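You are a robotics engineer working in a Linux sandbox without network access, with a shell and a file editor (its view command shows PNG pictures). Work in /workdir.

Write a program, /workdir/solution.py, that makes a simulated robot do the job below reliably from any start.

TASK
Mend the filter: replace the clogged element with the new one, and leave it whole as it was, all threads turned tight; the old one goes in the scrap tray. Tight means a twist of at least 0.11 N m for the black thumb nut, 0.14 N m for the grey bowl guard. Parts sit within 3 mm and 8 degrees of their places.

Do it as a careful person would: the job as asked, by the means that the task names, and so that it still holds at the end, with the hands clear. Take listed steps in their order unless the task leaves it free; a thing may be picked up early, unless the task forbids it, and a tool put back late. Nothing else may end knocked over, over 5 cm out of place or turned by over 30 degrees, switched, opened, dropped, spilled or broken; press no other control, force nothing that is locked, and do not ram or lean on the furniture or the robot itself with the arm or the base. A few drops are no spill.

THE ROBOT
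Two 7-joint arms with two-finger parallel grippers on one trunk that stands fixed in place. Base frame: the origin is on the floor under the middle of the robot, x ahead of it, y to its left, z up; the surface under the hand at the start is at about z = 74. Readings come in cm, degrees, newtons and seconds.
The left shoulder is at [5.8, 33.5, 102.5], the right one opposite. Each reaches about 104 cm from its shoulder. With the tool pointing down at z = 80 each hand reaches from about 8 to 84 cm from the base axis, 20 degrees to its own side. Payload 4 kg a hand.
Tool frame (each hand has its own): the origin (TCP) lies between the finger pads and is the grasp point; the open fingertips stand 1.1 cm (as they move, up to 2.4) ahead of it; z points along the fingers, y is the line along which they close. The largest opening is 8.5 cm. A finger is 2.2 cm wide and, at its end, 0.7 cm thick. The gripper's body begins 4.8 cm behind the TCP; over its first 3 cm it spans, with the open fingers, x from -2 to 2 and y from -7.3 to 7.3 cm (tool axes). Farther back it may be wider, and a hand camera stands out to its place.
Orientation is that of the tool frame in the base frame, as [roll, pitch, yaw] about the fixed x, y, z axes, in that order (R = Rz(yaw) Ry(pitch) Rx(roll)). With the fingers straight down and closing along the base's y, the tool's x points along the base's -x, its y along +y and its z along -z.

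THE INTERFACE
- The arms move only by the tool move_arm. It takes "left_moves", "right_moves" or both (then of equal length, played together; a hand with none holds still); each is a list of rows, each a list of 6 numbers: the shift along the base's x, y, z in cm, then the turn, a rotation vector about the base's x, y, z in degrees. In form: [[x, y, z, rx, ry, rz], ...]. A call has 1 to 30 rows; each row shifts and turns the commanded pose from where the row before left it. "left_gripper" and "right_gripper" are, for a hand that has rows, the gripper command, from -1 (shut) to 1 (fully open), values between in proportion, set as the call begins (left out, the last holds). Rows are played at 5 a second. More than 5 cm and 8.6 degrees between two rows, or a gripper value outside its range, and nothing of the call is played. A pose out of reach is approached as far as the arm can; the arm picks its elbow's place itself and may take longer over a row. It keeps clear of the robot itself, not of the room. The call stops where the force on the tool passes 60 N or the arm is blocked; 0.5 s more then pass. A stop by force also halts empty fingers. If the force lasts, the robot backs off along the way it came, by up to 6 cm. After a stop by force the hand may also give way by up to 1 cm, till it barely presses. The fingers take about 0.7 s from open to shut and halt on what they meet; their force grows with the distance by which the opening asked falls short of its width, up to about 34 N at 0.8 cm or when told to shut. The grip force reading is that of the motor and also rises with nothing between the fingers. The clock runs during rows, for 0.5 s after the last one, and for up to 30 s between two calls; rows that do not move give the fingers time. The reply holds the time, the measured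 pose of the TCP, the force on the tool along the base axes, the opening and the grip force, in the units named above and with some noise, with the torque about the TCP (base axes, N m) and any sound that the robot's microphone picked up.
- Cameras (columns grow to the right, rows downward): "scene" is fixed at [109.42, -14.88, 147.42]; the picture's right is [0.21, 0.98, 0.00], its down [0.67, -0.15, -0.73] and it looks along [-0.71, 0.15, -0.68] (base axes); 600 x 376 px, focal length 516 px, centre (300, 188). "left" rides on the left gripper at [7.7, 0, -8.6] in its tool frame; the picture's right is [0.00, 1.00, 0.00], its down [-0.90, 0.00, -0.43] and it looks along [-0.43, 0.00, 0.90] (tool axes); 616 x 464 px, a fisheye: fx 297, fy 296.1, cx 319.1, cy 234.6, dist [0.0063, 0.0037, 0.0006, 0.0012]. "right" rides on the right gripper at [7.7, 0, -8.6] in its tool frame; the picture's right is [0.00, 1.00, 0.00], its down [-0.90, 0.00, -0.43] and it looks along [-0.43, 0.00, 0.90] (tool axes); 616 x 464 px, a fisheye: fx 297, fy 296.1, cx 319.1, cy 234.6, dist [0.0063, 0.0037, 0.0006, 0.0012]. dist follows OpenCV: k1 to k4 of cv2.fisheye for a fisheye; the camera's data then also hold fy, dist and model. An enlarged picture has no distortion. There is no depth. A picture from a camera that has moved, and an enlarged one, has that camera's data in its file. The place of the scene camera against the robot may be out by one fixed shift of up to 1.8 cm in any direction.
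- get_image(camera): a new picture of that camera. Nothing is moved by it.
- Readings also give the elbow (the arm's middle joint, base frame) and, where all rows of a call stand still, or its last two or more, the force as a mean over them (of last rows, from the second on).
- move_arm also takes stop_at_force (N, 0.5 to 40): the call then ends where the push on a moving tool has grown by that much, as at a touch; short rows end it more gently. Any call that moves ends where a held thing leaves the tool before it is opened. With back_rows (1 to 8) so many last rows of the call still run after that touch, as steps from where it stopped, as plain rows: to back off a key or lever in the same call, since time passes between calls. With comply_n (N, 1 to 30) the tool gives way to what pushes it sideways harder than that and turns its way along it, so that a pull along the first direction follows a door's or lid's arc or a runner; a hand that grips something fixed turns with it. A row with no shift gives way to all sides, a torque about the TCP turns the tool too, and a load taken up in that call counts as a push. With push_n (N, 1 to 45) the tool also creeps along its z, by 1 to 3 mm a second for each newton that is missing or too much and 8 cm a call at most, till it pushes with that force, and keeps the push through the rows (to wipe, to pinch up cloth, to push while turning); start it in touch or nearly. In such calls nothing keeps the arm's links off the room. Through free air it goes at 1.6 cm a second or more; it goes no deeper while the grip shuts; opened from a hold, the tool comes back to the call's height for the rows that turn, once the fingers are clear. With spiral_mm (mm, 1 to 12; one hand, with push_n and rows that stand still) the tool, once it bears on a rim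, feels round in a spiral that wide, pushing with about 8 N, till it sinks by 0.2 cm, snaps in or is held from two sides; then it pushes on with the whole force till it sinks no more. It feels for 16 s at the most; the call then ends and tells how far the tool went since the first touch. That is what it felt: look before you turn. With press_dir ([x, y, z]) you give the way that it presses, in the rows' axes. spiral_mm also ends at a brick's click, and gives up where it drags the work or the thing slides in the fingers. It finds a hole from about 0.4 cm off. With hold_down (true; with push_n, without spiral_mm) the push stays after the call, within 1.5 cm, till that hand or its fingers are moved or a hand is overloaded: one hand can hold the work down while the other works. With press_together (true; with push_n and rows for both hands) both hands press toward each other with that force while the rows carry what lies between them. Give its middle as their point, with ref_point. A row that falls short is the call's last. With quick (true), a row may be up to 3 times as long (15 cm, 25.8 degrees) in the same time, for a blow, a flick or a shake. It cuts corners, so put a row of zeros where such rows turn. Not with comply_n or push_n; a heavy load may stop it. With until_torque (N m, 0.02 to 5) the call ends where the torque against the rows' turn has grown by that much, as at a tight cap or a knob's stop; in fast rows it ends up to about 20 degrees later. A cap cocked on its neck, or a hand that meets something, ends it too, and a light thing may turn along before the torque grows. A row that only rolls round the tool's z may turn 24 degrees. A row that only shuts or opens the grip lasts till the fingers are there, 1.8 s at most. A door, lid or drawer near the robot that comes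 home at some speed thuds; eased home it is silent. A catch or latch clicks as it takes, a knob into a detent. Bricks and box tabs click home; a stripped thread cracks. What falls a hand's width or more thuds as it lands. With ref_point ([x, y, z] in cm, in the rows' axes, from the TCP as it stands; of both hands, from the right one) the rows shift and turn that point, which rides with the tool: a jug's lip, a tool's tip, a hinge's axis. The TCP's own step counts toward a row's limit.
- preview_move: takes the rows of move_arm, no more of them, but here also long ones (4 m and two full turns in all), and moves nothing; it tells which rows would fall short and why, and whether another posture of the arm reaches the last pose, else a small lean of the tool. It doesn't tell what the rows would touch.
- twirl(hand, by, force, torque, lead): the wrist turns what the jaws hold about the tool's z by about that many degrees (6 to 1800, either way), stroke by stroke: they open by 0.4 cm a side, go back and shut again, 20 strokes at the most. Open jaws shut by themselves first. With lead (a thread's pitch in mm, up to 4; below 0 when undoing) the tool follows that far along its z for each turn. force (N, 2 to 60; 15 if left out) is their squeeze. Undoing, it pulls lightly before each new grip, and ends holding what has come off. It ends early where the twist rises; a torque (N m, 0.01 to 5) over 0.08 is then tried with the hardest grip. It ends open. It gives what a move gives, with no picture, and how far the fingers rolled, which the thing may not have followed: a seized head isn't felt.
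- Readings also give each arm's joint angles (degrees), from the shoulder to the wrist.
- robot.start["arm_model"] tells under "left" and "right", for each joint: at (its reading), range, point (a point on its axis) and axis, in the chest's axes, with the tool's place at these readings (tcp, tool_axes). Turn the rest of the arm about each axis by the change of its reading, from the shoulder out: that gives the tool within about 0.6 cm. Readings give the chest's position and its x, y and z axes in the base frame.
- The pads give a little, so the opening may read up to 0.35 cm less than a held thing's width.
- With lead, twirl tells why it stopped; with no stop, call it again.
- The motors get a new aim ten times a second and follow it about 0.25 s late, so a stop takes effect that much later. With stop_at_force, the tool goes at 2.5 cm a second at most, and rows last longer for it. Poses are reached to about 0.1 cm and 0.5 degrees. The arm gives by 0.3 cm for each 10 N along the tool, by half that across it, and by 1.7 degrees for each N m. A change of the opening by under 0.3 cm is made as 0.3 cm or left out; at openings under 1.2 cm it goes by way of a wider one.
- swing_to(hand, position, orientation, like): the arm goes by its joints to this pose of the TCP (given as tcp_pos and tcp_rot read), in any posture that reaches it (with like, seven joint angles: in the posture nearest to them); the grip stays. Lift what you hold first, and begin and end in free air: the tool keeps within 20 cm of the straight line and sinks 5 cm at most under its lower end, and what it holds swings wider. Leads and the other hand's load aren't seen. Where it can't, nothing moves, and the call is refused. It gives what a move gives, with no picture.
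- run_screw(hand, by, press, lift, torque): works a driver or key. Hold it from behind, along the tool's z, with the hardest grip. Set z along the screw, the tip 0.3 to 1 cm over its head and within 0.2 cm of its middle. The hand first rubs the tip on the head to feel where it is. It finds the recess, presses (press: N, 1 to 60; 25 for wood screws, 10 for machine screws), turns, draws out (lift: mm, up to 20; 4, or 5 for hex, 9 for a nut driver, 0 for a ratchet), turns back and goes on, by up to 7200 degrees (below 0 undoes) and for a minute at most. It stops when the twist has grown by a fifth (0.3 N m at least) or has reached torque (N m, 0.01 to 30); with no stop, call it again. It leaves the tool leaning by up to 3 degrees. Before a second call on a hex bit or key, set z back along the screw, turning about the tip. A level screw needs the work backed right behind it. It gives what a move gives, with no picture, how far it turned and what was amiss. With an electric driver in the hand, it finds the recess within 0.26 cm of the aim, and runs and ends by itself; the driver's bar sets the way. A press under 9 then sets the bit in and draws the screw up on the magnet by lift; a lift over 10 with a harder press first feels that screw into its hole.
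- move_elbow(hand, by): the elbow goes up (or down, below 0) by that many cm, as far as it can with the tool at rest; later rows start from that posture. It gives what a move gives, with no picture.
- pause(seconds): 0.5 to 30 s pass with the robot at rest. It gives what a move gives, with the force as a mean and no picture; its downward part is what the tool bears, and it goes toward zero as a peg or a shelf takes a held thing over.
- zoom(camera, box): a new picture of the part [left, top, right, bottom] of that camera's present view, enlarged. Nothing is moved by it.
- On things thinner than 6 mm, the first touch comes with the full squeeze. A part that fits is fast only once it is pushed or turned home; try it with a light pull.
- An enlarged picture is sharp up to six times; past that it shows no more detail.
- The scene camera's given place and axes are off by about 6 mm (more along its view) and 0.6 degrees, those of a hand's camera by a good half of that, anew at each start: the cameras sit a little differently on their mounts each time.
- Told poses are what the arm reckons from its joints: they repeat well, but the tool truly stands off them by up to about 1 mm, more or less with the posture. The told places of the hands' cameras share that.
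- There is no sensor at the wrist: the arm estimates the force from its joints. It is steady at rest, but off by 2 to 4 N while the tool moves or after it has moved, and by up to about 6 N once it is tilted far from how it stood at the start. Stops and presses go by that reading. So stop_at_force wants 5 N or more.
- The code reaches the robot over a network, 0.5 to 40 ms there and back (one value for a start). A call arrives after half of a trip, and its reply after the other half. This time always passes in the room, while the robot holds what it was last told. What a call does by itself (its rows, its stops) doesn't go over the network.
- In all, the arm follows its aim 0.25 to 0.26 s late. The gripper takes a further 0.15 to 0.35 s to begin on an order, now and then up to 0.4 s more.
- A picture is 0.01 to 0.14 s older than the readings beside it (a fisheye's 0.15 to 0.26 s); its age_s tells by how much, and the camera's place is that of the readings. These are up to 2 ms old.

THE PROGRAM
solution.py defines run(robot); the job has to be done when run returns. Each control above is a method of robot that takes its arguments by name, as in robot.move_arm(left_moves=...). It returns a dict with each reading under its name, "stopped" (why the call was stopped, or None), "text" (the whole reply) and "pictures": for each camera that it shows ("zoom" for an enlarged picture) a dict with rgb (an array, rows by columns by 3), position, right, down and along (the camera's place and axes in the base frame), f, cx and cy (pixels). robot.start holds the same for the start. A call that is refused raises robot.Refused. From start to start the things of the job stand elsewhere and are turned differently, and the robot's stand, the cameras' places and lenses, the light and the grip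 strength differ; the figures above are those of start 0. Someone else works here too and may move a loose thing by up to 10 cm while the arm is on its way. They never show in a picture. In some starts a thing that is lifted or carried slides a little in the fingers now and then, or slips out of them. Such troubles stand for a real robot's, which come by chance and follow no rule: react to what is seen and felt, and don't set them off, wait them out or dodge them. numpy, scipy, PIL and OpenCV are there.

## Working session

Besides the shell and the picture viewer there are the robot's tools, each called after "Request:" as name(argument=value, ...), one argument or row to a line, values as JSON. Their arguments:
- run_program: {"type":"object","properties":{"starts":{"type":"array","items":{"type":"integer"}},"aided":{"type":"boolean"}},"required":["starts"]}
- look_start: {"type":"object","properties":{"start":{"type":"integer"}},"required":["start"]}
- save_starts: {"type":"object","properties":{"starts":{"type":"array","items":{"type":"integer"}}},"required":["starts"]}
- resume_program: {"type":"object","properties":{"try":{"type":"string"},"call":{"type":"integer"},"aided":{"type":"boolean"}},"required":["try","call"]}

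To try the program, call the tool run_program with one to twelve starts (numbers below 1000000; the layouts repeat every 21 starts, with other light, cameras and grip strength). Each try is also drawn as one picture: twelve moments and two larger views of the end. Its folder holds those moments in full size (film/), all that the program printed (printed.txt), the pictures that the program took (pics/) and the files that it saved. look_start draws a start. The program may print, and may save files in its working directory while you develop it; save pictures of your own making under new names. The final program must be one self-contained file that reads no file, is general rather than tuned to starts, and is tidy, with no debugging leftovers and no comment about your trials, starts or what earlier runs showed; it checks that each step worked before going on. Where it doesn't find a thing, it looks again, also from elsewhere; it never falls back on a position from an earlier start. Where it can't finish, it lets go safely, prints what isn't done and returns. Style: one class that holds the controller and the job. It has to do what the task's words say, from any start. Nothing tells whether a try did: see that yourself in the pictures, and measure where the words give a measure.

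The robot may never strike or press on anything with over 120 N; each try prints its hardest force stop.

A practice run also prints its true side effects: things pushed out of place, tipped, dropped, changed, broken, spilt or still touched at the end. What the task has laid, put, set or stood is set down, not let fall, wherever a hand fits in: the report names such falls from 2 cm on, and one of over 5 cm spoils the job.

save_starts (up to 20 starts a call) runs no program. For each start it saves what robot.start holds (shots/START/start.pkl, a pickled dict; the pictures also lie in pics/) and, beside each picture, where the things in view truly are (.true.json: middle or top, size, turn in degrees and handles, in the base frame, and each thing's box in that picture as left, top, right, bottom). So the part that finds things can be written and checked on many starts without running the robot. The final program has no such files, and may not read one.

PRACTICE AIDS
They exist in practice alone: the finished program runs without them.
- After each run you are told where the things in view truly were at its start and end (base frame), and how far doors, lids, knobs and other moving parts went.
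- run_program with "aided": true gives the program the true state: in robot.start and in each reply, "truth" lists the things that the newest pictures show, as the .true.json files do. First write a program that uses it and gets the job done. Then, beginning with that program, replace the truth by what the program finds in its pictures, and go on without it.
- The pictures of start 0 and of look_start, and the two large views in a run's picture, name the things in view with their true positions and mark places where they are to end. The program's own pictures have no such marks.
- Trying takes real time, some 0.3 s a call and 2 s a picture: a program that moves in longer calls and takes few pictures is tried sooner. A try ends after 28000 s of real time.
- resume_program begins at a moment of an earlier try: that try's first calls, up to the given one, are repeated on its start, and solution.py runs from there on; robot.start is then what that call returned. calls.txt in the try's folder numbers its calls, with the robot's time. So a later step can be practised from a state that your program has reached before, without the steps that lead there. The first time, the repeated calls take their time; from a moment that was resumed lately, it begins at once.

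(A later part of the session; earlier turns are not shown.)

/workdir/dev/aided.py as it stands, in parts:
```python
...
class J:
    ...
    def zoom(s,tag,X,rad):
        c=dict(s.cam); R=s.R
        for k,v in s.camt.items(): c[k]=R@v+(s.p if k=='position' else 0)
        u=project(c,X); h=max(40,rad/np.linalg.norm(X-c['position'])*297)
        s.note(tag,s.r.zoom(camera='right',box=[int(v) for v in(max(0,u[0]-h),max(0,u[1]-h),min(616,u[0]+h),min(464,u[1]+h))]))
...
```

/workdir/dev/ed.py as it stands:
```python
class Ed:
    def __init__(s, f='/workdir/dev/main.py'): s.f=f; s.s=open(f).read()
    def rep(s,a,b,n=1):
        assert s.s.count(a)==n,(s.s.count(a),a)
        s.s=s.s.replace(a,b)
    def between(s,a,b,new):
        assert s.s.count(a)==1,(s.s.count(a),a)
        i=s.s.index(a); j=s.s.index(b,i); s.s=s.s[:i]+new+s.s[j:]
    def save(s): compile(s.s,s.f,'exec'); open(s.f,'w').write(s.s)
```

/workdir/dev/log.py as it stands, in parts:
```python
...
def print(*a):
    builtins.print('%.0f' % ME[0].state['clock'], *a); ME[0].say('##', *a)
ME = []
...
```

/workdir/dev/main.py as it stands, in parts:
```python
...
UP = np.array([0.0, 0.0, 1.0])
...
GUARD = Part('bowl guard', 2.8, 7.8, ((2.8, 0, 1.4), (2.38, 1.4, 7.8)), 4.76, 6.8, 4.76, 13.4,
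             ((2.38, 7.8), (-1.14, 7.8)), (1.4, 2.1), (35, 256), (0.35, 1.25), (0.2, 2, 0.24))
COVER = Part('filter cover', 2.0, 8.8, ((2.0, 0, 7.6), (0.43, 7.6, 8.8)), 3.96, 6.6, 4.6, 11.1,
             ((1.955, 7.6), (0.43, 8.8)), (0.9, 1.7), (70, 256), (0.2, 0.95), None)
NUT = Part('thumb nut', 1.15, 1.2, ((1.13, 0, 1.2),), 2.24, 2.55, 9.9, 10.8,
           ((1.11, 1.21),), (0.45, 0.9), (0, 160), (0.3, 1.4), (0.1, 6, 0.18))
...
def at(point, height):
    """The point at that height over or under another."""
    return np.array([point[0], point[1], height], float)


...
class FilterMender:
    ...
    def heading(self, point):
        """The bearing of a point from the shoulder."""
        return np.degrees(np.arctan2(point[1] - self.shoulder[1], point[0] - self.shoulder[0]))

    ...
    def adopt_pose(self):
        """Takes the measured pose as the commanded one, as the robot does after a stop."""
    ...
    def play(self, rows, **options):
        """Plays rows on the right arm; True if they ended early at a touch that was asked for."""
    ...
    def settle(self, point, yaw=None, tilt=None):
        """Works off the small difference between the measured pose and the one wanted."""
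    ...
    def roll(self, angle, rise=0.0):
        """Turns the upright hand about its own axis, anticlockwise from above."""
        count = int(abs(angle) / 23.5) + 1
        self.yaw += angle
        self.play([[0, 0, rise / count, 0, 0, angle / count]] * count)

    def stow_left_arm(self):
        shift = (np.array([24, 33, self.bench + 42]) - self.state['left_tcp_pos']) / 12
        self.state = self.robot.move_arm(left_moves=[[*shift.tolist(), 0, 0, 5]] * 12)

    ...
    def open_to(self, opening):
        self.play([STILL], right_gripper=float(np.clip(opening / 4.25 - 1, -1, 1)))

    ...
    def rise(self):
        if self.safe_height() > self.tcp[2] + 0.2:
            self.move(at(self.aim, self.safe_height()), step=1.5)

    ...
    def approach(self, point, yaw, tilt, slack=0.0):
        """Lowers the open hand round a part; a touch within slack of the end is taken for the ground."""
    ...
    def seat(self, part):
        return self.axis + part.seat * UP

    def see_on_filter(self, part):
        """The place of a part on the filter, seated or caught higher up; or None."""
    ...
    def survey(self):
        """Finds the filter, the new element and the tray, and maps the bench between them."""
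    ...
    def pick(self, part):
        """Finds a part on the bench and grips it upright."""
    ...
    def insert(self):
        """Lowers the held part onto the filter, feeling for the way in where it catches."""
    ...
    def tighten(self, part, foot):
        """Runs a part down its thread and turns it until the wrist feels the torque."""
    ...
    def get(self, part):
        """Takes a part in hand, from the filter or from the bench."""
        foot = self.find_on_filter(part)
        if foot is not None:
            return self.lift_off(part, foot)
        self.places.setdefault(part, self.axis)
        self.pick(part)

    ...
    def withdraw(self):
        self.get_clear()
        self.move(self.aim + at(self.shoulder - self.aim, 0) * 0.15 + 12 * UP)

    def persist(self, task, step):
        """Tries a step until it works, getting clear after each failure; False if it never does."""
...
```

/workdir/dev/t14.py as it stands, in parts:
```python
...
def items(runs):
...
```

Request:
resume_program(
  try="032_start112",
  call=304,
  aided=true,
)

```text
start 112: the program ran to its end; ended at 914 s after 577 calls; force stops 0; side effects: filter nut is still touched; picture: runs/035_start112/film.png
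truly, at the start (base frame, cm): new element middle [84.7, -9.5, 75.6], turned 119.0 degrees; clear filter cover middle [65.8, -0.7, 83.0], turned -45.0 degrees; grey bowl guard middle [65.8, -0.7, 82.7], turned -45.0 degrees; clogged element middle [65.8, -0.7, 81.4], turned -45.0 degrees; scrap tray top [53.0, 16.3, 74.4], turned -45.0 degrees; scrap tray middle [53.0, 16.3, 75.4], turned -45.0 degrees
truly, at the end (base frame, cm): new element middle [65.8, -0.7, 81.4], turned 120.0 degrees; blue baffle middle [65.7, -0.7, 83.4], turned -43.0 degrees; clear filter cover middle [60.7, -12.7, 78.4], turned -44.0 degrees; black thumb nut middle [65.8, -0.7, 84.5], turned 179.0 degrees; grey bowl guard middle [52.7, -0.7, 77.9], turned -26.0 degrees; clogged element middle [52.8, 16.3, 76.0], turned -90.0 degrees; scrap tray top [53.0, 16.3, 74.4], turned -45.0 degrees; leaflet middle [82.2, 13.5, 87.3], turned -46.0 degrees; scrap tray middle [53.0, 16.3, 75.4], turned -45.0 degrees
 Tz first  0.14 mean  0.130 sd 0.000 [(-177.0, 84.5)]  []
gripped
  0.0 hand   -12.9 Tz first  0.10 mean  0.141 sd 0.050 [(-177.0, 84.5)]  []
  1.5 hand   -11.4 Tz first -0.03 mean  0.104 sd 0.052 [(-177.0, 84.5)]  []
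  1.5 hand    -9.9 Tz first -0.14 mean  0.113 sd 0.064 [(-177.0, 84.5)]  []
  1.5 hand    -8.4 Tz first -0.10 mean  0.114 sd 0.067 [(-176.0, 84.5)]  []
  1.5 hand    -6.9 Tz first -0.11 mean  0.119 sd 0.047 [(-174.0, 84.5)]  []
  3.0 hand    -4.1 Tz first -0.05 mean  0.124 sd 0.035 [(-171.0, 84.5)]  []
  3.0 hand    -1.1 Tz first -0.04 mean  0.106 sd 0.047 [(-168.0, 84.5)]  []
  3.0 hand     2.0 Tz first  0.09 mean  0.118 sd 0.050 [(-165.0, 84.5)]  []
  3.0 hand     5.1 Tz first  0.14 mean  0.165 sd 0.038 [(-162.0, 84.5)]  []
  8.0 hand    12.8 Tz first  0.03 mean  0.110 sd 0.008 [(-154.0, 84.5)]  []
  8.0 hand    20.9 Tz first  0.11 mean  0.124 sd 0.018 [(-146.0, 84.5)]  []
  8.0 hand    29.1 Tz first  0.18 mean  0.146 sd 0.006 [(-137.0, 84.5)]  []
  8.0 hand    37.3 Tz first  0.21 mean  0.186 sd 0.012 [(-129.0, 84.5)]  []
tighten
 -8.0 hand    29.3 Tz first  0.15 mean  0.115 sd 0.005 [(-137.0, 84.5)]  []
 -8.0 hand    21.4 Tz first  0.19 mean  0.200 sd 0.004 [(-145.0, 84.5)]  []
 -8.0 hand    13.0 Tz first  0.29 mean  0.247 sd 0.009 [(-153.0, 84.5)]  []
 -3.0 hand    10.0 Tz first  0.32 mean  0.226 sd 0.015 [(-156.0, 84.5)]  []
 -3.0 hand     7.0 Tz first  0.16 mean  0.126 sd 0.012 [(-159.0, 84.5)]  []
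 -3.0 hand     4.0 Tz first  0.22 mean  0.134 sd 0.046 [(-162.0, 84.5)]  []
 -3.0 hand     1.2 Tz first  0.33 mean  0.165 sd 0.034 [(-164.0, 84.5)]  []
 -3.0 hand    -1.9 Tz first  0.34 mean  0.149 sd 0.045 [(-167.0, 84.5)]  []
 -3.0 hand    -5.0 Tz first  0.41 mean  0.224 sd 0.056 [(-169.0, 84.5)]  []
 -3.0 hand    -7.9 Tz first  0.34 mean  0.199 sd 0.028 [(-172.0, 84.5)]  []
 -3.0 hand   -10.7 Tz first  0.37 mean  0.242 sd 0.070 [(-174.0, 84.5)]  []
 -3.0 hand   -13.6 Tz first  0.43 mean  0.211 sd 0.054 [(-176.0, 84.5)]  []
 -3.0 hand   -16.7 Tz first  0.40 mean  0.181 sd 0.061 [(-178.0, 84.5)]  []
 -3.0 hand   -19.8 Tz first  0.26 mean  0.194 sd 0.041 [(180.0, 84.5)]  []
 -3.0 hand   -22.6 Tz first  0.39 mean  0.154 sd 0.069 [(179.0, 84.5)]  []
 -3.0 hand   -25.8 Tz first  0.29 mean  0.131 sd 0.072 [(179.0, 84.5)]  []
 -3.0 hand   -28.8 Tz first  0.38 mean  0.193 sd 0.044 [(179.0, 84.5)]  []
 -3.0 hand   -31.7 Tz first  0.26 mean  0.046 sd 0.065 [(179.0, 84.5)]  []
 -3.0 hand   -34.9 Tz first  0.05 mean -0.014 sd 0.052 [(179.0, 84.5)]  []
```

Request:
resume_program(
  try="032_start117",
  call=375,
  aided=true,
)

```text
start 117: the program ran to its end; ended at 973 s after 529 calls; force stops 0; side effects: filter guard is still touched; picture: runs/036_start117/film.png
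truly, at the start (base frame, cm): new element middle [51.1, -3.8, 75.6], turned -9.0 degrees; clear filter cover middle [62.2, 2.8, 83.0], turned -45.0 degrees; grey bowl guard middle [62.2, 2.8, 82.7], turned -45.0 degrees; clogged element middle [62.2, 2.8, 81.4], turned -45.0 degrees; scrap tray top [49.5, 19.8, 74.4], turned -45.0 degrees; scrap tray middle [49.5, 19.8, 75.4], turned -45.0 degrees; leaflet middle [73.9, 21.2, 87.3], turned -40.0 degrees
truly, at the end (base frame, cm): new element middle [62.2, 2.8, 81.4], turned -9.0 degrees; blue baffle middle [62.3, 2.8, 83.4], turned -48.0 degrees; clear filter cover middle [62.3, 2.8, 83.0], turned -37.0 degrees; black thumb nut middle [62.2, 2.8, 84.5], turned -23.0 degrees; grey bowl guard middle [62.2, 2.8, 82.7], turned -143.0 degrees; clogged element middle [49.4, 19.8, 76.0], turned -7.0 degrees; scrap tray top [49.5, 19.8, 74.4], turned -45.0 degrees; leaflet middle [73.9, 21.2, 87.3], turned -40.0 degrees; scrap tray middle [49.5, 19.8, 75.4], turned -45.0 degrees
rst  0.07 mean  0.069 sd 0.003 [(-142.0, 82.7)]  []
  2.0 hand    90.1 Tz first  0.10 mean  0.096 sd 0.005 [(-142.0, 82.7)]  []
 -2.0 hand    88.3 Tz first  0.02 mean  0.011 sd 0.003 [(-142.0, 82.7)]  []
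 -2.0 hand    86.3 Tz first  0.05 mean  0.051 sd 0.005 [(-142.0, 82.7)]  []
gripped
  0.0 hand    86.3 Tz first  0.05 mean  0.054 sd 0.006 [(-142.0, 82.7)]  []
  0.7 hand    86.5 Tz first -0.19 mean -0.154 sd 0.017 [(-142.0, 82.7)]  []
  0.7 hand    87.2 Tz first -0.24 mean -0.194 sd 0.018 [(-141.0, 82.7)]  []
  0.7 hand    87.9 Tz first -0.20 mean -0.165 sd 0.015 [(-140.0, 82.7)]  []
  0.7 hand    88.5 Tz first -0.28 mean -0.248 sd 0.014 [(-140.0, 82.7)]  []
  0.7 hand    89.2 Tz first -0.18 mean -0.154 sd 0.016 [(-139.0, 82.7)]  []
  0.7 hand    89.9 Tz first -0.20 mean -0.173 sd 0.016 [(-139.0, 82.7)]  []
  3.0 hand    93.1 Tz first -0.16 mean -0.121 sd 0.017 [(-135.0, 82.7)]  []
  3.0 hand    96.1 Tz first -0.15 mean -0.116 sd 0.018 [(-133.0, 82.7)]  []
  3.0 hand    99.2 Tz first -0.06 mean -0.019 sd 0.020 [(-130.0, 82.7)]  []
  8.0 hand   107.1 Tz first  0.06 mean  0.106 sd 0.005 [(-122.0, 82.7)]  []
  8.0 hand   115.3 Tz first  0.08 mean  0.095 sd 0.007 [(-113.0, 82.7)]  []
  8.0 hand   123.4 Tz first  0.11 mean  0.120 sd 0.007 [(-105.0, 82.7)]  []
tighten
 -8.0 hand   115.5 Tz first  0.10 mean  0.086 sd 0.005 [(-113.0, 82.7)]  []
 -8.0 hand   107.6 Tz first  0.13 mean  0.143 sd 0.005 [(-121.0, 82.7)]  []
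 -3.0 hand   104.5 Tz first  0.01 mean  0.010 sd 0.004 [(-124.0, 82.7)]  []
 -3.0 hand   101.6 Tz first  0.36 mean  0.341 sd 0.005 [(-127.0, 82.7)]  []
 -3.0 hand    98.6 Tz first  0.23 mean  0.216 sd 0.005 [(-130.0, 82.7)]  []
 -3.0 hand    95.7 Tz first  0.17 mean  0.173 sd 0.008 [(-133.0, 82.7)]  []
 -1.0 hand    94.5 Tz first  0.18 mean  0.159 sd 0.006 [(-134.0, 82.7)]  []
 -1.0 hand    93.9 Tz first  0.28 mean  0.273 sd 0.007 [(-135.0, 82.7)]  []
 -1.0 hand    92.7 Tz first  0.42 mean  0.387 sd 0.008 [(-136.0, 82.7)]  []
 -1.0 hand    91.6 Tz first  0.43 mean  0.413 sd 0.012 [(-137.0, 82.7)]  []
 -1.0 hand    90.9 Tz first  0.41 mean  0.392 sd 0.006 [(-138.0, 82.7)]  []
 -1.0 hand    89.8 Tz first  0.42 mean  0.415 sd 0.007 [(-139.0, 82.7)]  []
 -1.0 hand    88.6 Tz first  0.40 mean  0.389 sd 0.006 [(-140.0, 82.7)]  []
 -1.0 hand    87.6 Tz first  0.51 mean  0.506 sd 0.006 [(-141.0, 82.7)]  []
 -1.0 hand    86.9 Tz first  0.47 mean  0.475 sd 0.012 [(-142.0, 82.7)]  []
 -1.0 hand    85.8 Tz first  0.41 mean  0.391 sd 0.010 [(-143.0, 82.7)]  []
```

```bash
cd /workdir && cp dev/final_032.py solution.py && md5sum solution.py && cat runs/035_start112/printed.txt runs/036_start117/printed.txt | wc -l
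```

```text
5fa46415386528fc71f80cc8bbb4ce6e  solution.py
75
```

```bash
cd /workdir && cat > dev/x9.py <<'EOF'
class X(Dev):
    def true_yaw(self, name='thumb nut'):
        r = self.robot.zoom(camera='right', box=[240, 170, 400, 330])
        return ([t['yaw'] for t in r.get('truth') or [] if name in t['name']] or [np.nan])[0]
    def sweep(self, n, d):
        T = []
        for _ in range(n):
            self.play([[0, 0, 0, 0, 0, d]]); self.yaw += d; T.append(self.state['right_wrist_torque'][2])
        return np.array(T)
    def regrip(self, yaw):
        self.open_to(NUT.width + 1.2)
        self.roll(yaw - self.yaw); self.settle(self.seat(NUT) + NUT.grip * UP, tilt=0)
        self.open_to(0)
    def run(self):
        self.stow_left_arm(); self.survey()
        for p in (GUARD, COVER): self.persist('off', partial(self.take_off, p))
        self.see_on_filter(NUT)
        y0 = self.true_yaw(); yaw = self.heading(self.axis)
        self.roll(yaw - self.yaw); self.approach(self.seat(NUT) + NUT.grip * UP, yaw, 0); self.open_to(0)
        print('grip', self.state['right_finger_force'], 'initial yaw', y0)
        self.roll(-35); print('slip limit from initial', (self.true_yaw() - y0 + 180) % 360 - 180)
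        self.open_to(NUT.width + 1.2); self.rise()
        self.persist('off', partial(self.take_off, NUT))
        self.pick(NUT); self.insert(); foot = self.see_on_filter(NUT); e = self.true_yaw()
        rel = lambda: (self.true_yaw() - e + 180) % 360 - 180
        self.tighten(NUT, foot); out = [rel()]
        self.regrip(yaw); self.roll(-10); out.append(rel()); self.roll(-25); out.append(rel())
        print('twirl, +10, limit', out)
        self.regrip(yaw)
        U, D = [], []
        for k in range(5):
            U.append(self.sweep(15, 3))
            if k == 0: a = rel()
            D.append(self.sweep(15, -3))
            if k == 0: b = rel()
        U, D = np.mean(U, 0), np.mean(D, 0)[::-1]
        print('range', b, a); print('undo ', U - U[-3:].mean()); print('tight', D - D[-3:].mean())
        out = []
        for k in range(5):
            self.regrip(yaw + 20 * k - 40); self.roll(40 + 7 * k); self.open_to(NUT.width + 1.2)
            self.settle(self.seat(NUT) + NUT.grip * UP, tilt=0)
            self.state = self.robot.twirl(hand='right', by=360, force=30, torque=0.18, lead=1); self.adopt_pose()
            r = rel(); self.settle(self.seat(NUT) + NUT.grip * UP, tilt=0); self.open_to(0); self.roll(-12)
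            out.append((r, rel()))
        print('twirls, then 12 more', out)
        self.open_to(4); self.rise()
def run(robot):
    ME.append(X(robot)); ME[0].run()
EOF
cat dev/main.py dev/log.py dev/x9.py > solution.py; python3 -c "import solution"
```

```text
(no output)
```

Request:
run_program(
  starts=[53,55,58,60],
  aided=true,
)

```text
start 53: the program ran to its end; ended at 671 s after 496 calls; force stops 0; side effects: none; picture: runs/037_start53/film.png
truly, at the start (base frame, cm): new element middle [68.5, -13.3, 75.6], turned -72.0 degrees; clear filter cover middle [62.2, -4.3, 83.0], turned -45.0 degrees; grey bowl guard middle [62.2, -4.3, 82.7], turned -45.0 degrees; clogged element middle [62.2, -4.3, 81.4], turned -45.0 degrees; scrap tray top [49.5, 12.7, 74.4], turned -45.0 degrees; scrap tray middle [49.5, 12.7, 75.4], turned -45.0 degrees
truly, at the end (base frame, cm): new element middle [68.5, -13.3, 75.6], turned -72.0 degrees; blue baffle middle [62.2, -4.3, 83.4], turned -46.0 degrees; clear filter cover middle [55.2, -15.3, 78.4], turned -40.0 degrees; black thumb nut middle [62.2, -4.3, 84.5], turned -81.0 degrees; grey bowl guard middle [49.2, -4.3, 77.9], turned -141.0 degrees; clogged element middle [62.2, -4.3, 81.4], turned -45.0 degrees; scrap tray top [49.5, 12.7, 74.4], turned -45.0 degrees; leaflet middle [74.3, 15.5, 87.3], turned -49.0 degrees; scrap tray middle [49.5, 12.7, 75.4], turned -45.0 degrees
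130 grip 44.3 initial yaw -45.0
131 slip limit from initial -28.0
420 twirl, +10, limit [-9.0, -19.0, -29.0]
538 range -33.0 -2.0
538 undo  [-0.17 -0.12 -0.03 -0.09 -0.28 -0.37 -0.31 -0.35 -0.26 -0.2  -0.15 -0.04 -0.01 -0.01  0.03]
538 tight [ 0.18  0.19  0.16  0.19  0.23  0.2   0.16  0.1   0.06  0.05  0.03 -0.02  0.02 -0.03  0.01]
669 twirls, then 12 more [(-17.0, -25.0), (-9.0, -20.0), (-8.0, -17.0), (-8.0, -19.0), (-9.0, -18.0)]

start 55: the program ran to its end; ended at 638 s after 476 calls; force stops 0; side effects: none; picture: runs/037_start55/film.png
truly, at the start (base frame, cm): new element middle [76.4, -21.2, 75.6], turned 169.0 degrees; blue baffle middle [65.8, -7.8, 83.4], turned -45.0 degrees; clear filter cover middle [65.8, -7.8, 83.0], turned -45.0 degrees; grey bowl guard middle [65.8, -7.8, 82.7], turned -45.0 degrees; clogged element middle [65.8, -7.8, 81.4], turned -45.0 degrees; scrap tray top [53.0, 9.2, 74.4], turned -45.0 degrees; scrap tray middle [53.0, 9.2, 75.4], turned -45.0 degrees
truly, at the end (base frame, cm): new element middle [76.4, -21.2, 75.6], turned 169.0 degrees; blue baffle middle [65.8, -7.8, 83.4], turned -46.0 degrees; clear filter cover middle [60.8, -19.8, 78.4], turned -45.0 degrees; black thumb nut middle [65.8, -7.8, 84.5], turned -40.0 degrees; grey bowl guard middle [52.8, -7.9, 77.9], turned -26.0 degrees; clogged element middle [65.8, -7.8, 81.4], turned -45.0 degrees; scrap tray top [53.0, 9.2, 74.4], turned -45.0 degrees; leaflet middle [81.4, 4.2, 87.3], turned -46.0 degrees; scrap tray middle [53.0, 9.2, 75.4], turned -45.0 degrees
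112 grip 26.7 initial yaw -45.0
113 slip limit from initial -13.0
405 twirl, +10, limit [-12.0, -12.0, -23.0]
516 range -23.0 12.0
516 undo  [-0.08 -0.16 -0.19 -0.27 -0.18 -0.19 -0.1  -0.11 -0.08 -0.03 -0.09 -0.01 -0.01 -0.02  0.03]
516 tight [ 0.27  0.29  0.21  0.25  0.18  0.18  0.12  0.16  0.05  0.12  0.04  0.05  0.02 -0.02 -0.  ]
636 twirls, then 12 more [(-7.0, -16.0), (-9.0, -18.0), (-8.0, -17.0), (-9.0, -17.0), (-8.0, -17.0)]

start 58: the program ran to its end; ended at 652 s after 491 calls; force stops 0; side effects: none; picture: runs/037_start58/film.png
truly, at the start (base frame, cm): new element middle [67.6, -24.4, 75.6], turned 178.0 degrees; clear filter cover middle [65.8, -7.8, 83.0], turned -45.0 degrees; grey bowl guard middle [65.8, -7.8, 82.7], turned -45.0 degrees; clogged element middle [65.8, -7.8, 81.4], turned -45.0 degrees; scrap tray top [53.0, 9.2, 74.4], turned -45.0 degrees; scrap tray middle [53.0, 9.2, 75.4], turned -45.0 degrees
truly, at the end (base frame, cm): new element middle [67.6, -24.4, 75.6], turned 178.0 degrees; blue baffle middle [65.8, -7.8, 83.4], turned -45.0 degrees; clear filter cover middle [58.0, -18.4, 78.4], turned -42.0 degrees; black thumb nut middle [65.8, -7.8, 84.5], turned -59.0 degrees; grey bowl guard middle [52.7, -7.8, 77.9], turned -26.0 degrees; clogged element middle [65.8, -7.8, 81.4], turned -45.0 degrees; scrap tray top [53.0, 9.2, 74.4], turned -45.0 degrees; leaflet middle [78.3, 12.4, 87.3], turned -40.0 degrees; scrap tray middle [53.0, 9.2, 75.4], turned -45.0 degrees
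115 grip 27.7 initial yaw -45.0
116 slip limit from initial -10.0
404 twirl, +10, limit [-11.0, -18.0, -21.0]
521 range -21.0 0.0
521 undo  [-0.06 -0.01 -0.02 -0.01 -0.03 -0.02 -0.07 -0.12 -0.14 -0.1  -0.05 -0.01 -0.01  0.    0.01]
521 tight [ 0.04  0.08  0.11  0.1   0.15  0.06  0.1   0.12  0.12  0.08  0.04  0.06  0.06  0.03 -0.08]
649 twirls, then 12 more [(-9.0, -18.0), (-12.0, -19.0), (-8.0, -17.0), (-9.0, -18.0), (-12.0, -19.0)]

start 60: the program ran to its end; ended at 618 s after 469 calls; force stops 0; side effects: none; picture: runs/037_start60/film.png
truly, at the start (base frame, cm): new element middle [69.9, -14.3, 75.6], turned 30.0 degrees; clear filter cover middle [58.7, -0.7, 83.0], turned -45.0 degrees; grey bowl guard middle [58.7, -0.7, 82.7], turned -45.0 degrees; clogged element middle [58.7, -0.7, 81.4], turned -45.0 degrees; scrap tray top [46.0, 16.3, 74.4], turned -45.0 degrees; scrap tray middle [46.0, 16.3, 75.4], turned -45.0 degrees; leaflet middle [71.0, 16.7, 87.3], turned -46.0 degrees
truly, at the end (base frame, cm): new element middle [69.9, -14.3, 75.6], turned 30.0 degrees; blue baffle middle [58.7, -0.7, 83.4], turned -46.0 degrees; clear filter cover middle [53.9, -12.7, 78.4], turned -46.0 degrees; black thumb nut middle [58.7, -0.7, 84.5], turned -68.0 degrees; grey bowl guard middle [45.7, -0.7, 77.9], turned -26.0 degrees; clogged element middle [58.7, -0.7, 81.4], turned -45.0 degrees; scrap tray top [46.0, 16.3, 74.4], turned -45.0 degrees; leaflet middle [71.0, 16.7, 87.3], turned -46.0 degrees; scrap tray middle [46.0, 16.3, 75.4], turned -45.0 degrees
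108 grip 29.7 initial yaw -45.0
109 slip limit from initial -15.0
382 twirl, +10, limit [-8.0, -8.0, -21.0]
494 range -20.0 17.0
494 undo  [-0.13 -0.18 -0.22 -0.2  -0.15 -0.17 -0.08 -0.09 -0.07 -0.03 -0.01  0.01  0.01 -0.03  0.02]
494 tight [ 0.34  0.21  0.2   0.21  0.16  0.16  0.19  0.12  0.08  0.1   0.05  0.04 -0.01  0.02 -0.01]
616 twirls, then 12 more [(-10.0, -18.0), (-9.0, -18.0), (-6.0, -15.0), (1.0, -5.0), (-19.0, -20.0)]
```

```bash
cd /workdir && cp dev/final_032.py solution.py
```

```text
(no output)
```

```bash
cd /workdir/dev && cat > e33.py <<'EOF'
from ed import Ed
e = Ed()
e.rep("""            if 'rose to the torque' in (self.state['stopped'] or ''):
                return
            self.settle(at(self.axis, lowest), tilt=0)
""", """            seated = 'rose to the torque' in (self.state['stopped'] or '')
            self.settle(at(self.axis, lowest), tilt=0)
            if seated:
                return self.nip_up(part)
""")
e.rep("""    def tighten(self, part, foot):
""", """    def nip_up(self, part):
        \"\"\"Turns a seated part on until the fingers slip, which is surer than the wrist's feel for torque.\"\"\"
        self.open_to(part.width - CLUTCH / part.width)
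        self.roll(-45)

    def tighten(self, part, foot):
""")
e.rep("""TRAVEL_HEIGHT = 17.0 """, """CLUTCH = 2.0            # squeeze times width at which the fingers slip at about 0.3 N m
TRAVEL_HEIGHT = 17.0 """)
e.save()
EOF
python3 e33.py && cat > x10.py <<'EOF'
class X(Dev):
    def true_yaw(self, name):
        r = self.robot.zoom(camera='right', box=[240, 170, 400, 330])
        return ([t['yaw'] for t in r.get('truth') or [] if name in t['name']] or [np.nan])[0]
    def tighten(self, part, foot):
        self.e = self.true_yaw(part.name); return super().tighten(part, foot)
    def nip_up(self, part):
        rel = lambda: (self.true_yaw(part.name) - self.e + 180) % 360 - 180
        a = rel(); super().nip_up(part); s = self.state
        print(part.name, 'twirl', a, 'nipped', rel(), s['right_grip_width'], s['right_finger_force'], s['right_force'], s['right_wrist_torque'][2], 'j7', s['right_joint angles'][6], [v for k, v in s.items() if 'sound' in k or 'hear' in k])
        out = []
        for k in range(2):
            point = self.seat(part) + part.grip * UP
            self.open_to(part.width + 1.2); self.roll(self.heading(point) - self.yaw + 11 * k); self.settle(point, tilt=0)
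            self.open_to(0); self.roll(35 + 15 * k); self.open_to(part.width + 1.2); self.settle(point, tilt=0)
            a = rel(); super().nip_up(part); out.append((a, rel(), self.state['right_finger_force']))
        self.open_to(part.width + 1.2); self.settle(point, tilt=0); super().nip_up(part)
        print('   from loose', out, 'again', rel())
    def run(self):
        self.stow_left_arm(); self.survey()
        for p in (GUARD, COVER, NUT): self.persist('off', partial(self.take_off, p))
        for p in (NUT, COVER, GUARD): self.persist('on', partial(self.put_on, p))
        self.withdraw()
def run(robot):
    ME.append(X(robot)); ME[0].run()
EOF
cd .. && cat dev/main.py dev/log.py dev/x10.py > solution.py; python3 -c "import solution"
```

```text
(no output)
```

Request:
run_program(
  starts=[53,55,58,60],
  aided=true,
)

```text
start 53: the program ran to its end; ended at 656 s after 421 calls; force stops 0; side effects: none; picture: runs/038_start53/film.png
truly, at the start (base frame, cm): new element middle [68.5, -13.3, 75.6], turned -72.0 degrees; clear filter cover middle [62.2, -4.3, 83.0], turned -45.0 degrees; grey bowl guard middle [62.2, -4.3, 82.7], turned -45.0 degrees; clogged element middle [62.2, -4.3, 81.4], turned -45.0 degrees; scrap tray top [49.5, 12.7, 74.4], turned -45.0 degrees; scrap tray middle [49.5, 12.7, 75.4], turned -45.0 degrees
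truly, at the end (base frame, cm): new element middle [68.5, -13.3, 75.6], turned -72.0 degrees; blue baffle middle [62.2, -4.3, 83.4], turned -45.0 degrees; clear filter cover middle [62.2, -4.3, 83.0], turned -45.0 degrees; black thumb nut middle [62.2, -4.3, 84.5], turned -54.0 degrees; grey bowl guard middle [62.2, -4.3, 82.7], turned -110.0 degrees; clogged element middle [62.2, -4.3, 81.4], turned -45.0 degrees; scrap tray top [49.5, 12.7, 74.4], turned -45.0 degrees; scrap tray middle [49.5, 12.7, 75.4], turned -45.0 degrees; leaflet middle [74.3, 15.5, 87.3], turned -49.0 degrees
387 thumb nut twirl -11.0 nipped -29.0 2.24 36.0 [-0.8, 1.1, 1.3] 0.15 j7 14.8 []
409    from loose [(6.0, -28.0, 35.7), (7.0, -29.0, 36.0)] again -30.0
455 Trying to on: it slipped out of the fingers.
618 bowl guard twirl 1.0 nipped -1.0 4.77 19.9 [-0.8, -0.8, 2.2] 0.05 j7 23.2 []
649    from loose [(34.0, -1.0, 19.8), (49.0, 5.0, 17.3)] again -1.0

start 55: the program ran to its end; ended at 576 s after 371 calls; force stops 0; side effects: none; picture: runs/038_start55/film.png
truly, at the start (base frame, cm): new element middle [76.4, -21.2, 75.6], turned 169.0 degrees; blue baffle middle [65.8, -7.8, 83.4], turned -45.0 degrees; clear filter cover middle [65.8, -7.8, 83.0], turned -45.0 degrees; grey bowl guard middle [65.8, -7.8, 82.7], turned -45.0 degrees; clogged element middle [65.8, -7.8, 81.4], turned -45.0 degrees; scrap tray top [53.0, 9.2, 74.4], turned -45.0 degrees; scrap tray middle [53.0, 9.2, 75.4], turned -45.0 degrees
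truly, at the end (base frame, cm): new element middle [76.4, -21.2, 75.6], turned 169.0 degrees; blue baffle middle [65.8, -7.8, 83.4], turned -45.0 degrees; clear filter cover middle [65.8, -7.8, 83.0], turned -44.0 degrees; black thumb nut middle [65.8, -7.8, 84.5], turned -29.0 degrees; grey bowl guard middle [65.8, -7.8, 82.7], turned -28.0 degrees; clogged element middle [65.8, -7.8, 81.4], turned -45.0 degrees; scrap tray top [53.0, 9.2, 74.4], turned -45.0 degrees; leaflet middle [81.4, 4.2, 87.3], turned -46.0 degrees; scrap tray middle [53.0, 9.2, 75.4], turned -45.0 degrees
393 thumb nut twirl -16.0 nipped -22.0 2.29 23.1 [-1.0, -2.0, 0.6] 0.26 j7 -55.0 []
418    from loose [(8.0, -20.0, 23.1), (16.0, -20.0, 22.7)] again -21.0
544 bowl guard twirl 2.0 nipped -1.0 4.73 13.2 [-3.5, -1.4, 0.2] 0.3 j7 20.4 []
570    from loose [(34.0, -1.0, 16.3), (49.0, 5.0, 15.0)] again -1.0

start 58: the program ran to its end; ended at 600 s after 381 calls; force stops 0; side effects: none; picture: runs/038_start58/film.png
truly, at the start (base frame, cm): new element middle [67.6, -24.4, 75.6], turned 178.0 degrees; clear filter cover middle [65.8, -7.8, 83.0], turned -45.0 degrees; grey bowl guard middle [65.8, -7.8, 82.7], turned -45.0 degrees; clogged element middle [65.8, -7.8, 81.4], turned -45.0 degrees; scrap tray top [53.0, 9.2, 74.4], turned -45.0 degrees; scrap tray middle [53.0, 9.2, 75.4], turned -45.0 degrees
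truly, at the end (base frame, cm): new element middle [67.6, -24.4, 75.6], turned 178.0 degrees; blue baffle middle [65.8, -7.8, 83.4], turned -45.0 degrees; clear filter cover middle [65.7, -7.8, 83.0], turned -43.0 degrees; black thumb nut middle [65.8, -7.8, 84.5], turned -62.0 degrees; grey bowl guard middle [65.8, -7.8, 82.7], turned -27.0 degrees; clogged element middle [65.8, -7.8, 81.4], turned -45.0 degrees; scrap tray top [53.0, 9.2, 74.4], turned -45.0 degrees; scrap tray middle [53.0, 9.2, 75.4], turned -45.0 degrees; leaflet middle [78.3, 12.4, 87.3], turned -40.0 degrees
391 thumb nut twirl -9.0 nipped -18.0 2.29 23.0 [-0.9, 0.7, -0.3] 0.17 j7 -50.0 []
419    from loose [(16.0, -16.0, 22.4), (18.0, -16.0, 23.6)] again -21.0
565 bowl guard twirl 2.0 nipped -1.0 4.72 12.6 [-1.0, -0.5, -2.0] 0.09 j7 20.3 []
595    from loose [(34.0, -1.0, 14.7), (49.0, 6.0, 13.4)] again -1.0

start 60: the program ran to its end; ended at 552 s after 350 calls; force stops 0; side effects: none; picture: runs/038_start60/film.png
truly, at the start (base frame, cm): new element middle [69.9, -14.3, 75.6], turned 30.0 degrees; clear filter cover middle [58.7, -0.7, 83.0], turned -45.0 degrees; grey bowl guard middle [58.7, -0.7, 82.7], turned -45.0 degrees; clogged element middle [58.7, -0.7, 81.4], turned -45.0 degrees; scrap tray top [46.0, 16.3, 74.4], turned -45.0 degrees; scrap tray middle [46.0, 16.3, 75.4], turned -45.0 degrees; leaflet middle [71.0, 16.7, 87.3], turned -46.0 degrees
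truly, at the end (base frame, cm): new element middle [69.9, -14.3, 75.6], turned 30.0 degrees; blue baffle middle [58.7, -0.7, 83.4], turned -45.0 degrees; clear filter cover middle [58.7, -0.7, 83.0], turned -47.0 degrees; black thumb nut middle [58.7, -0.7, 84.5], turned -38.0 degrees; grey bowl guard middle [58.7, -0.7, 82.7], turned -27.0 degrees; clogged element middle [58.7, -0.7, 81.4], turned -45.0 degrees; scrap tray top [46.0, 16.3, 74.4], turned -45.0 degrees; leaflet middle [71.0, 16.7, 87.3], turned -46.0 degrees; scrap tray middle [46.0, 16.3, 75.4], turned -45.0 degrees
377 thumb nut twirl -9.0 nipped -19.0 2.24 24.8 [0.4, 0.0, -1.3] 0.1 j7 -62.2 []
400    from loose [(7.0, -16.0, 25.3), (33.0, -8.0, 23.9)] again -21.0
522 bowl guard twirl 2.0 nipped -2.0 4.72 17.1 [0.9, -0.8, -1.8] 0.1 j7 21.1 []
546    from loose [(33.0, -2.0, 17.7), (49.0, 5.0, 16.9)] again -2.0
```

```bash
cd /workdir && cp dev/main.py solution.py
```

```text
(no output)
```

```bash
cd /workdir && cp dev/main.py solution.py && cp dev/main.py dev/final_039.py && md5sum solution.py
```

```text
791366531e128d1bc389724c7ffe77cd  solution.py
```

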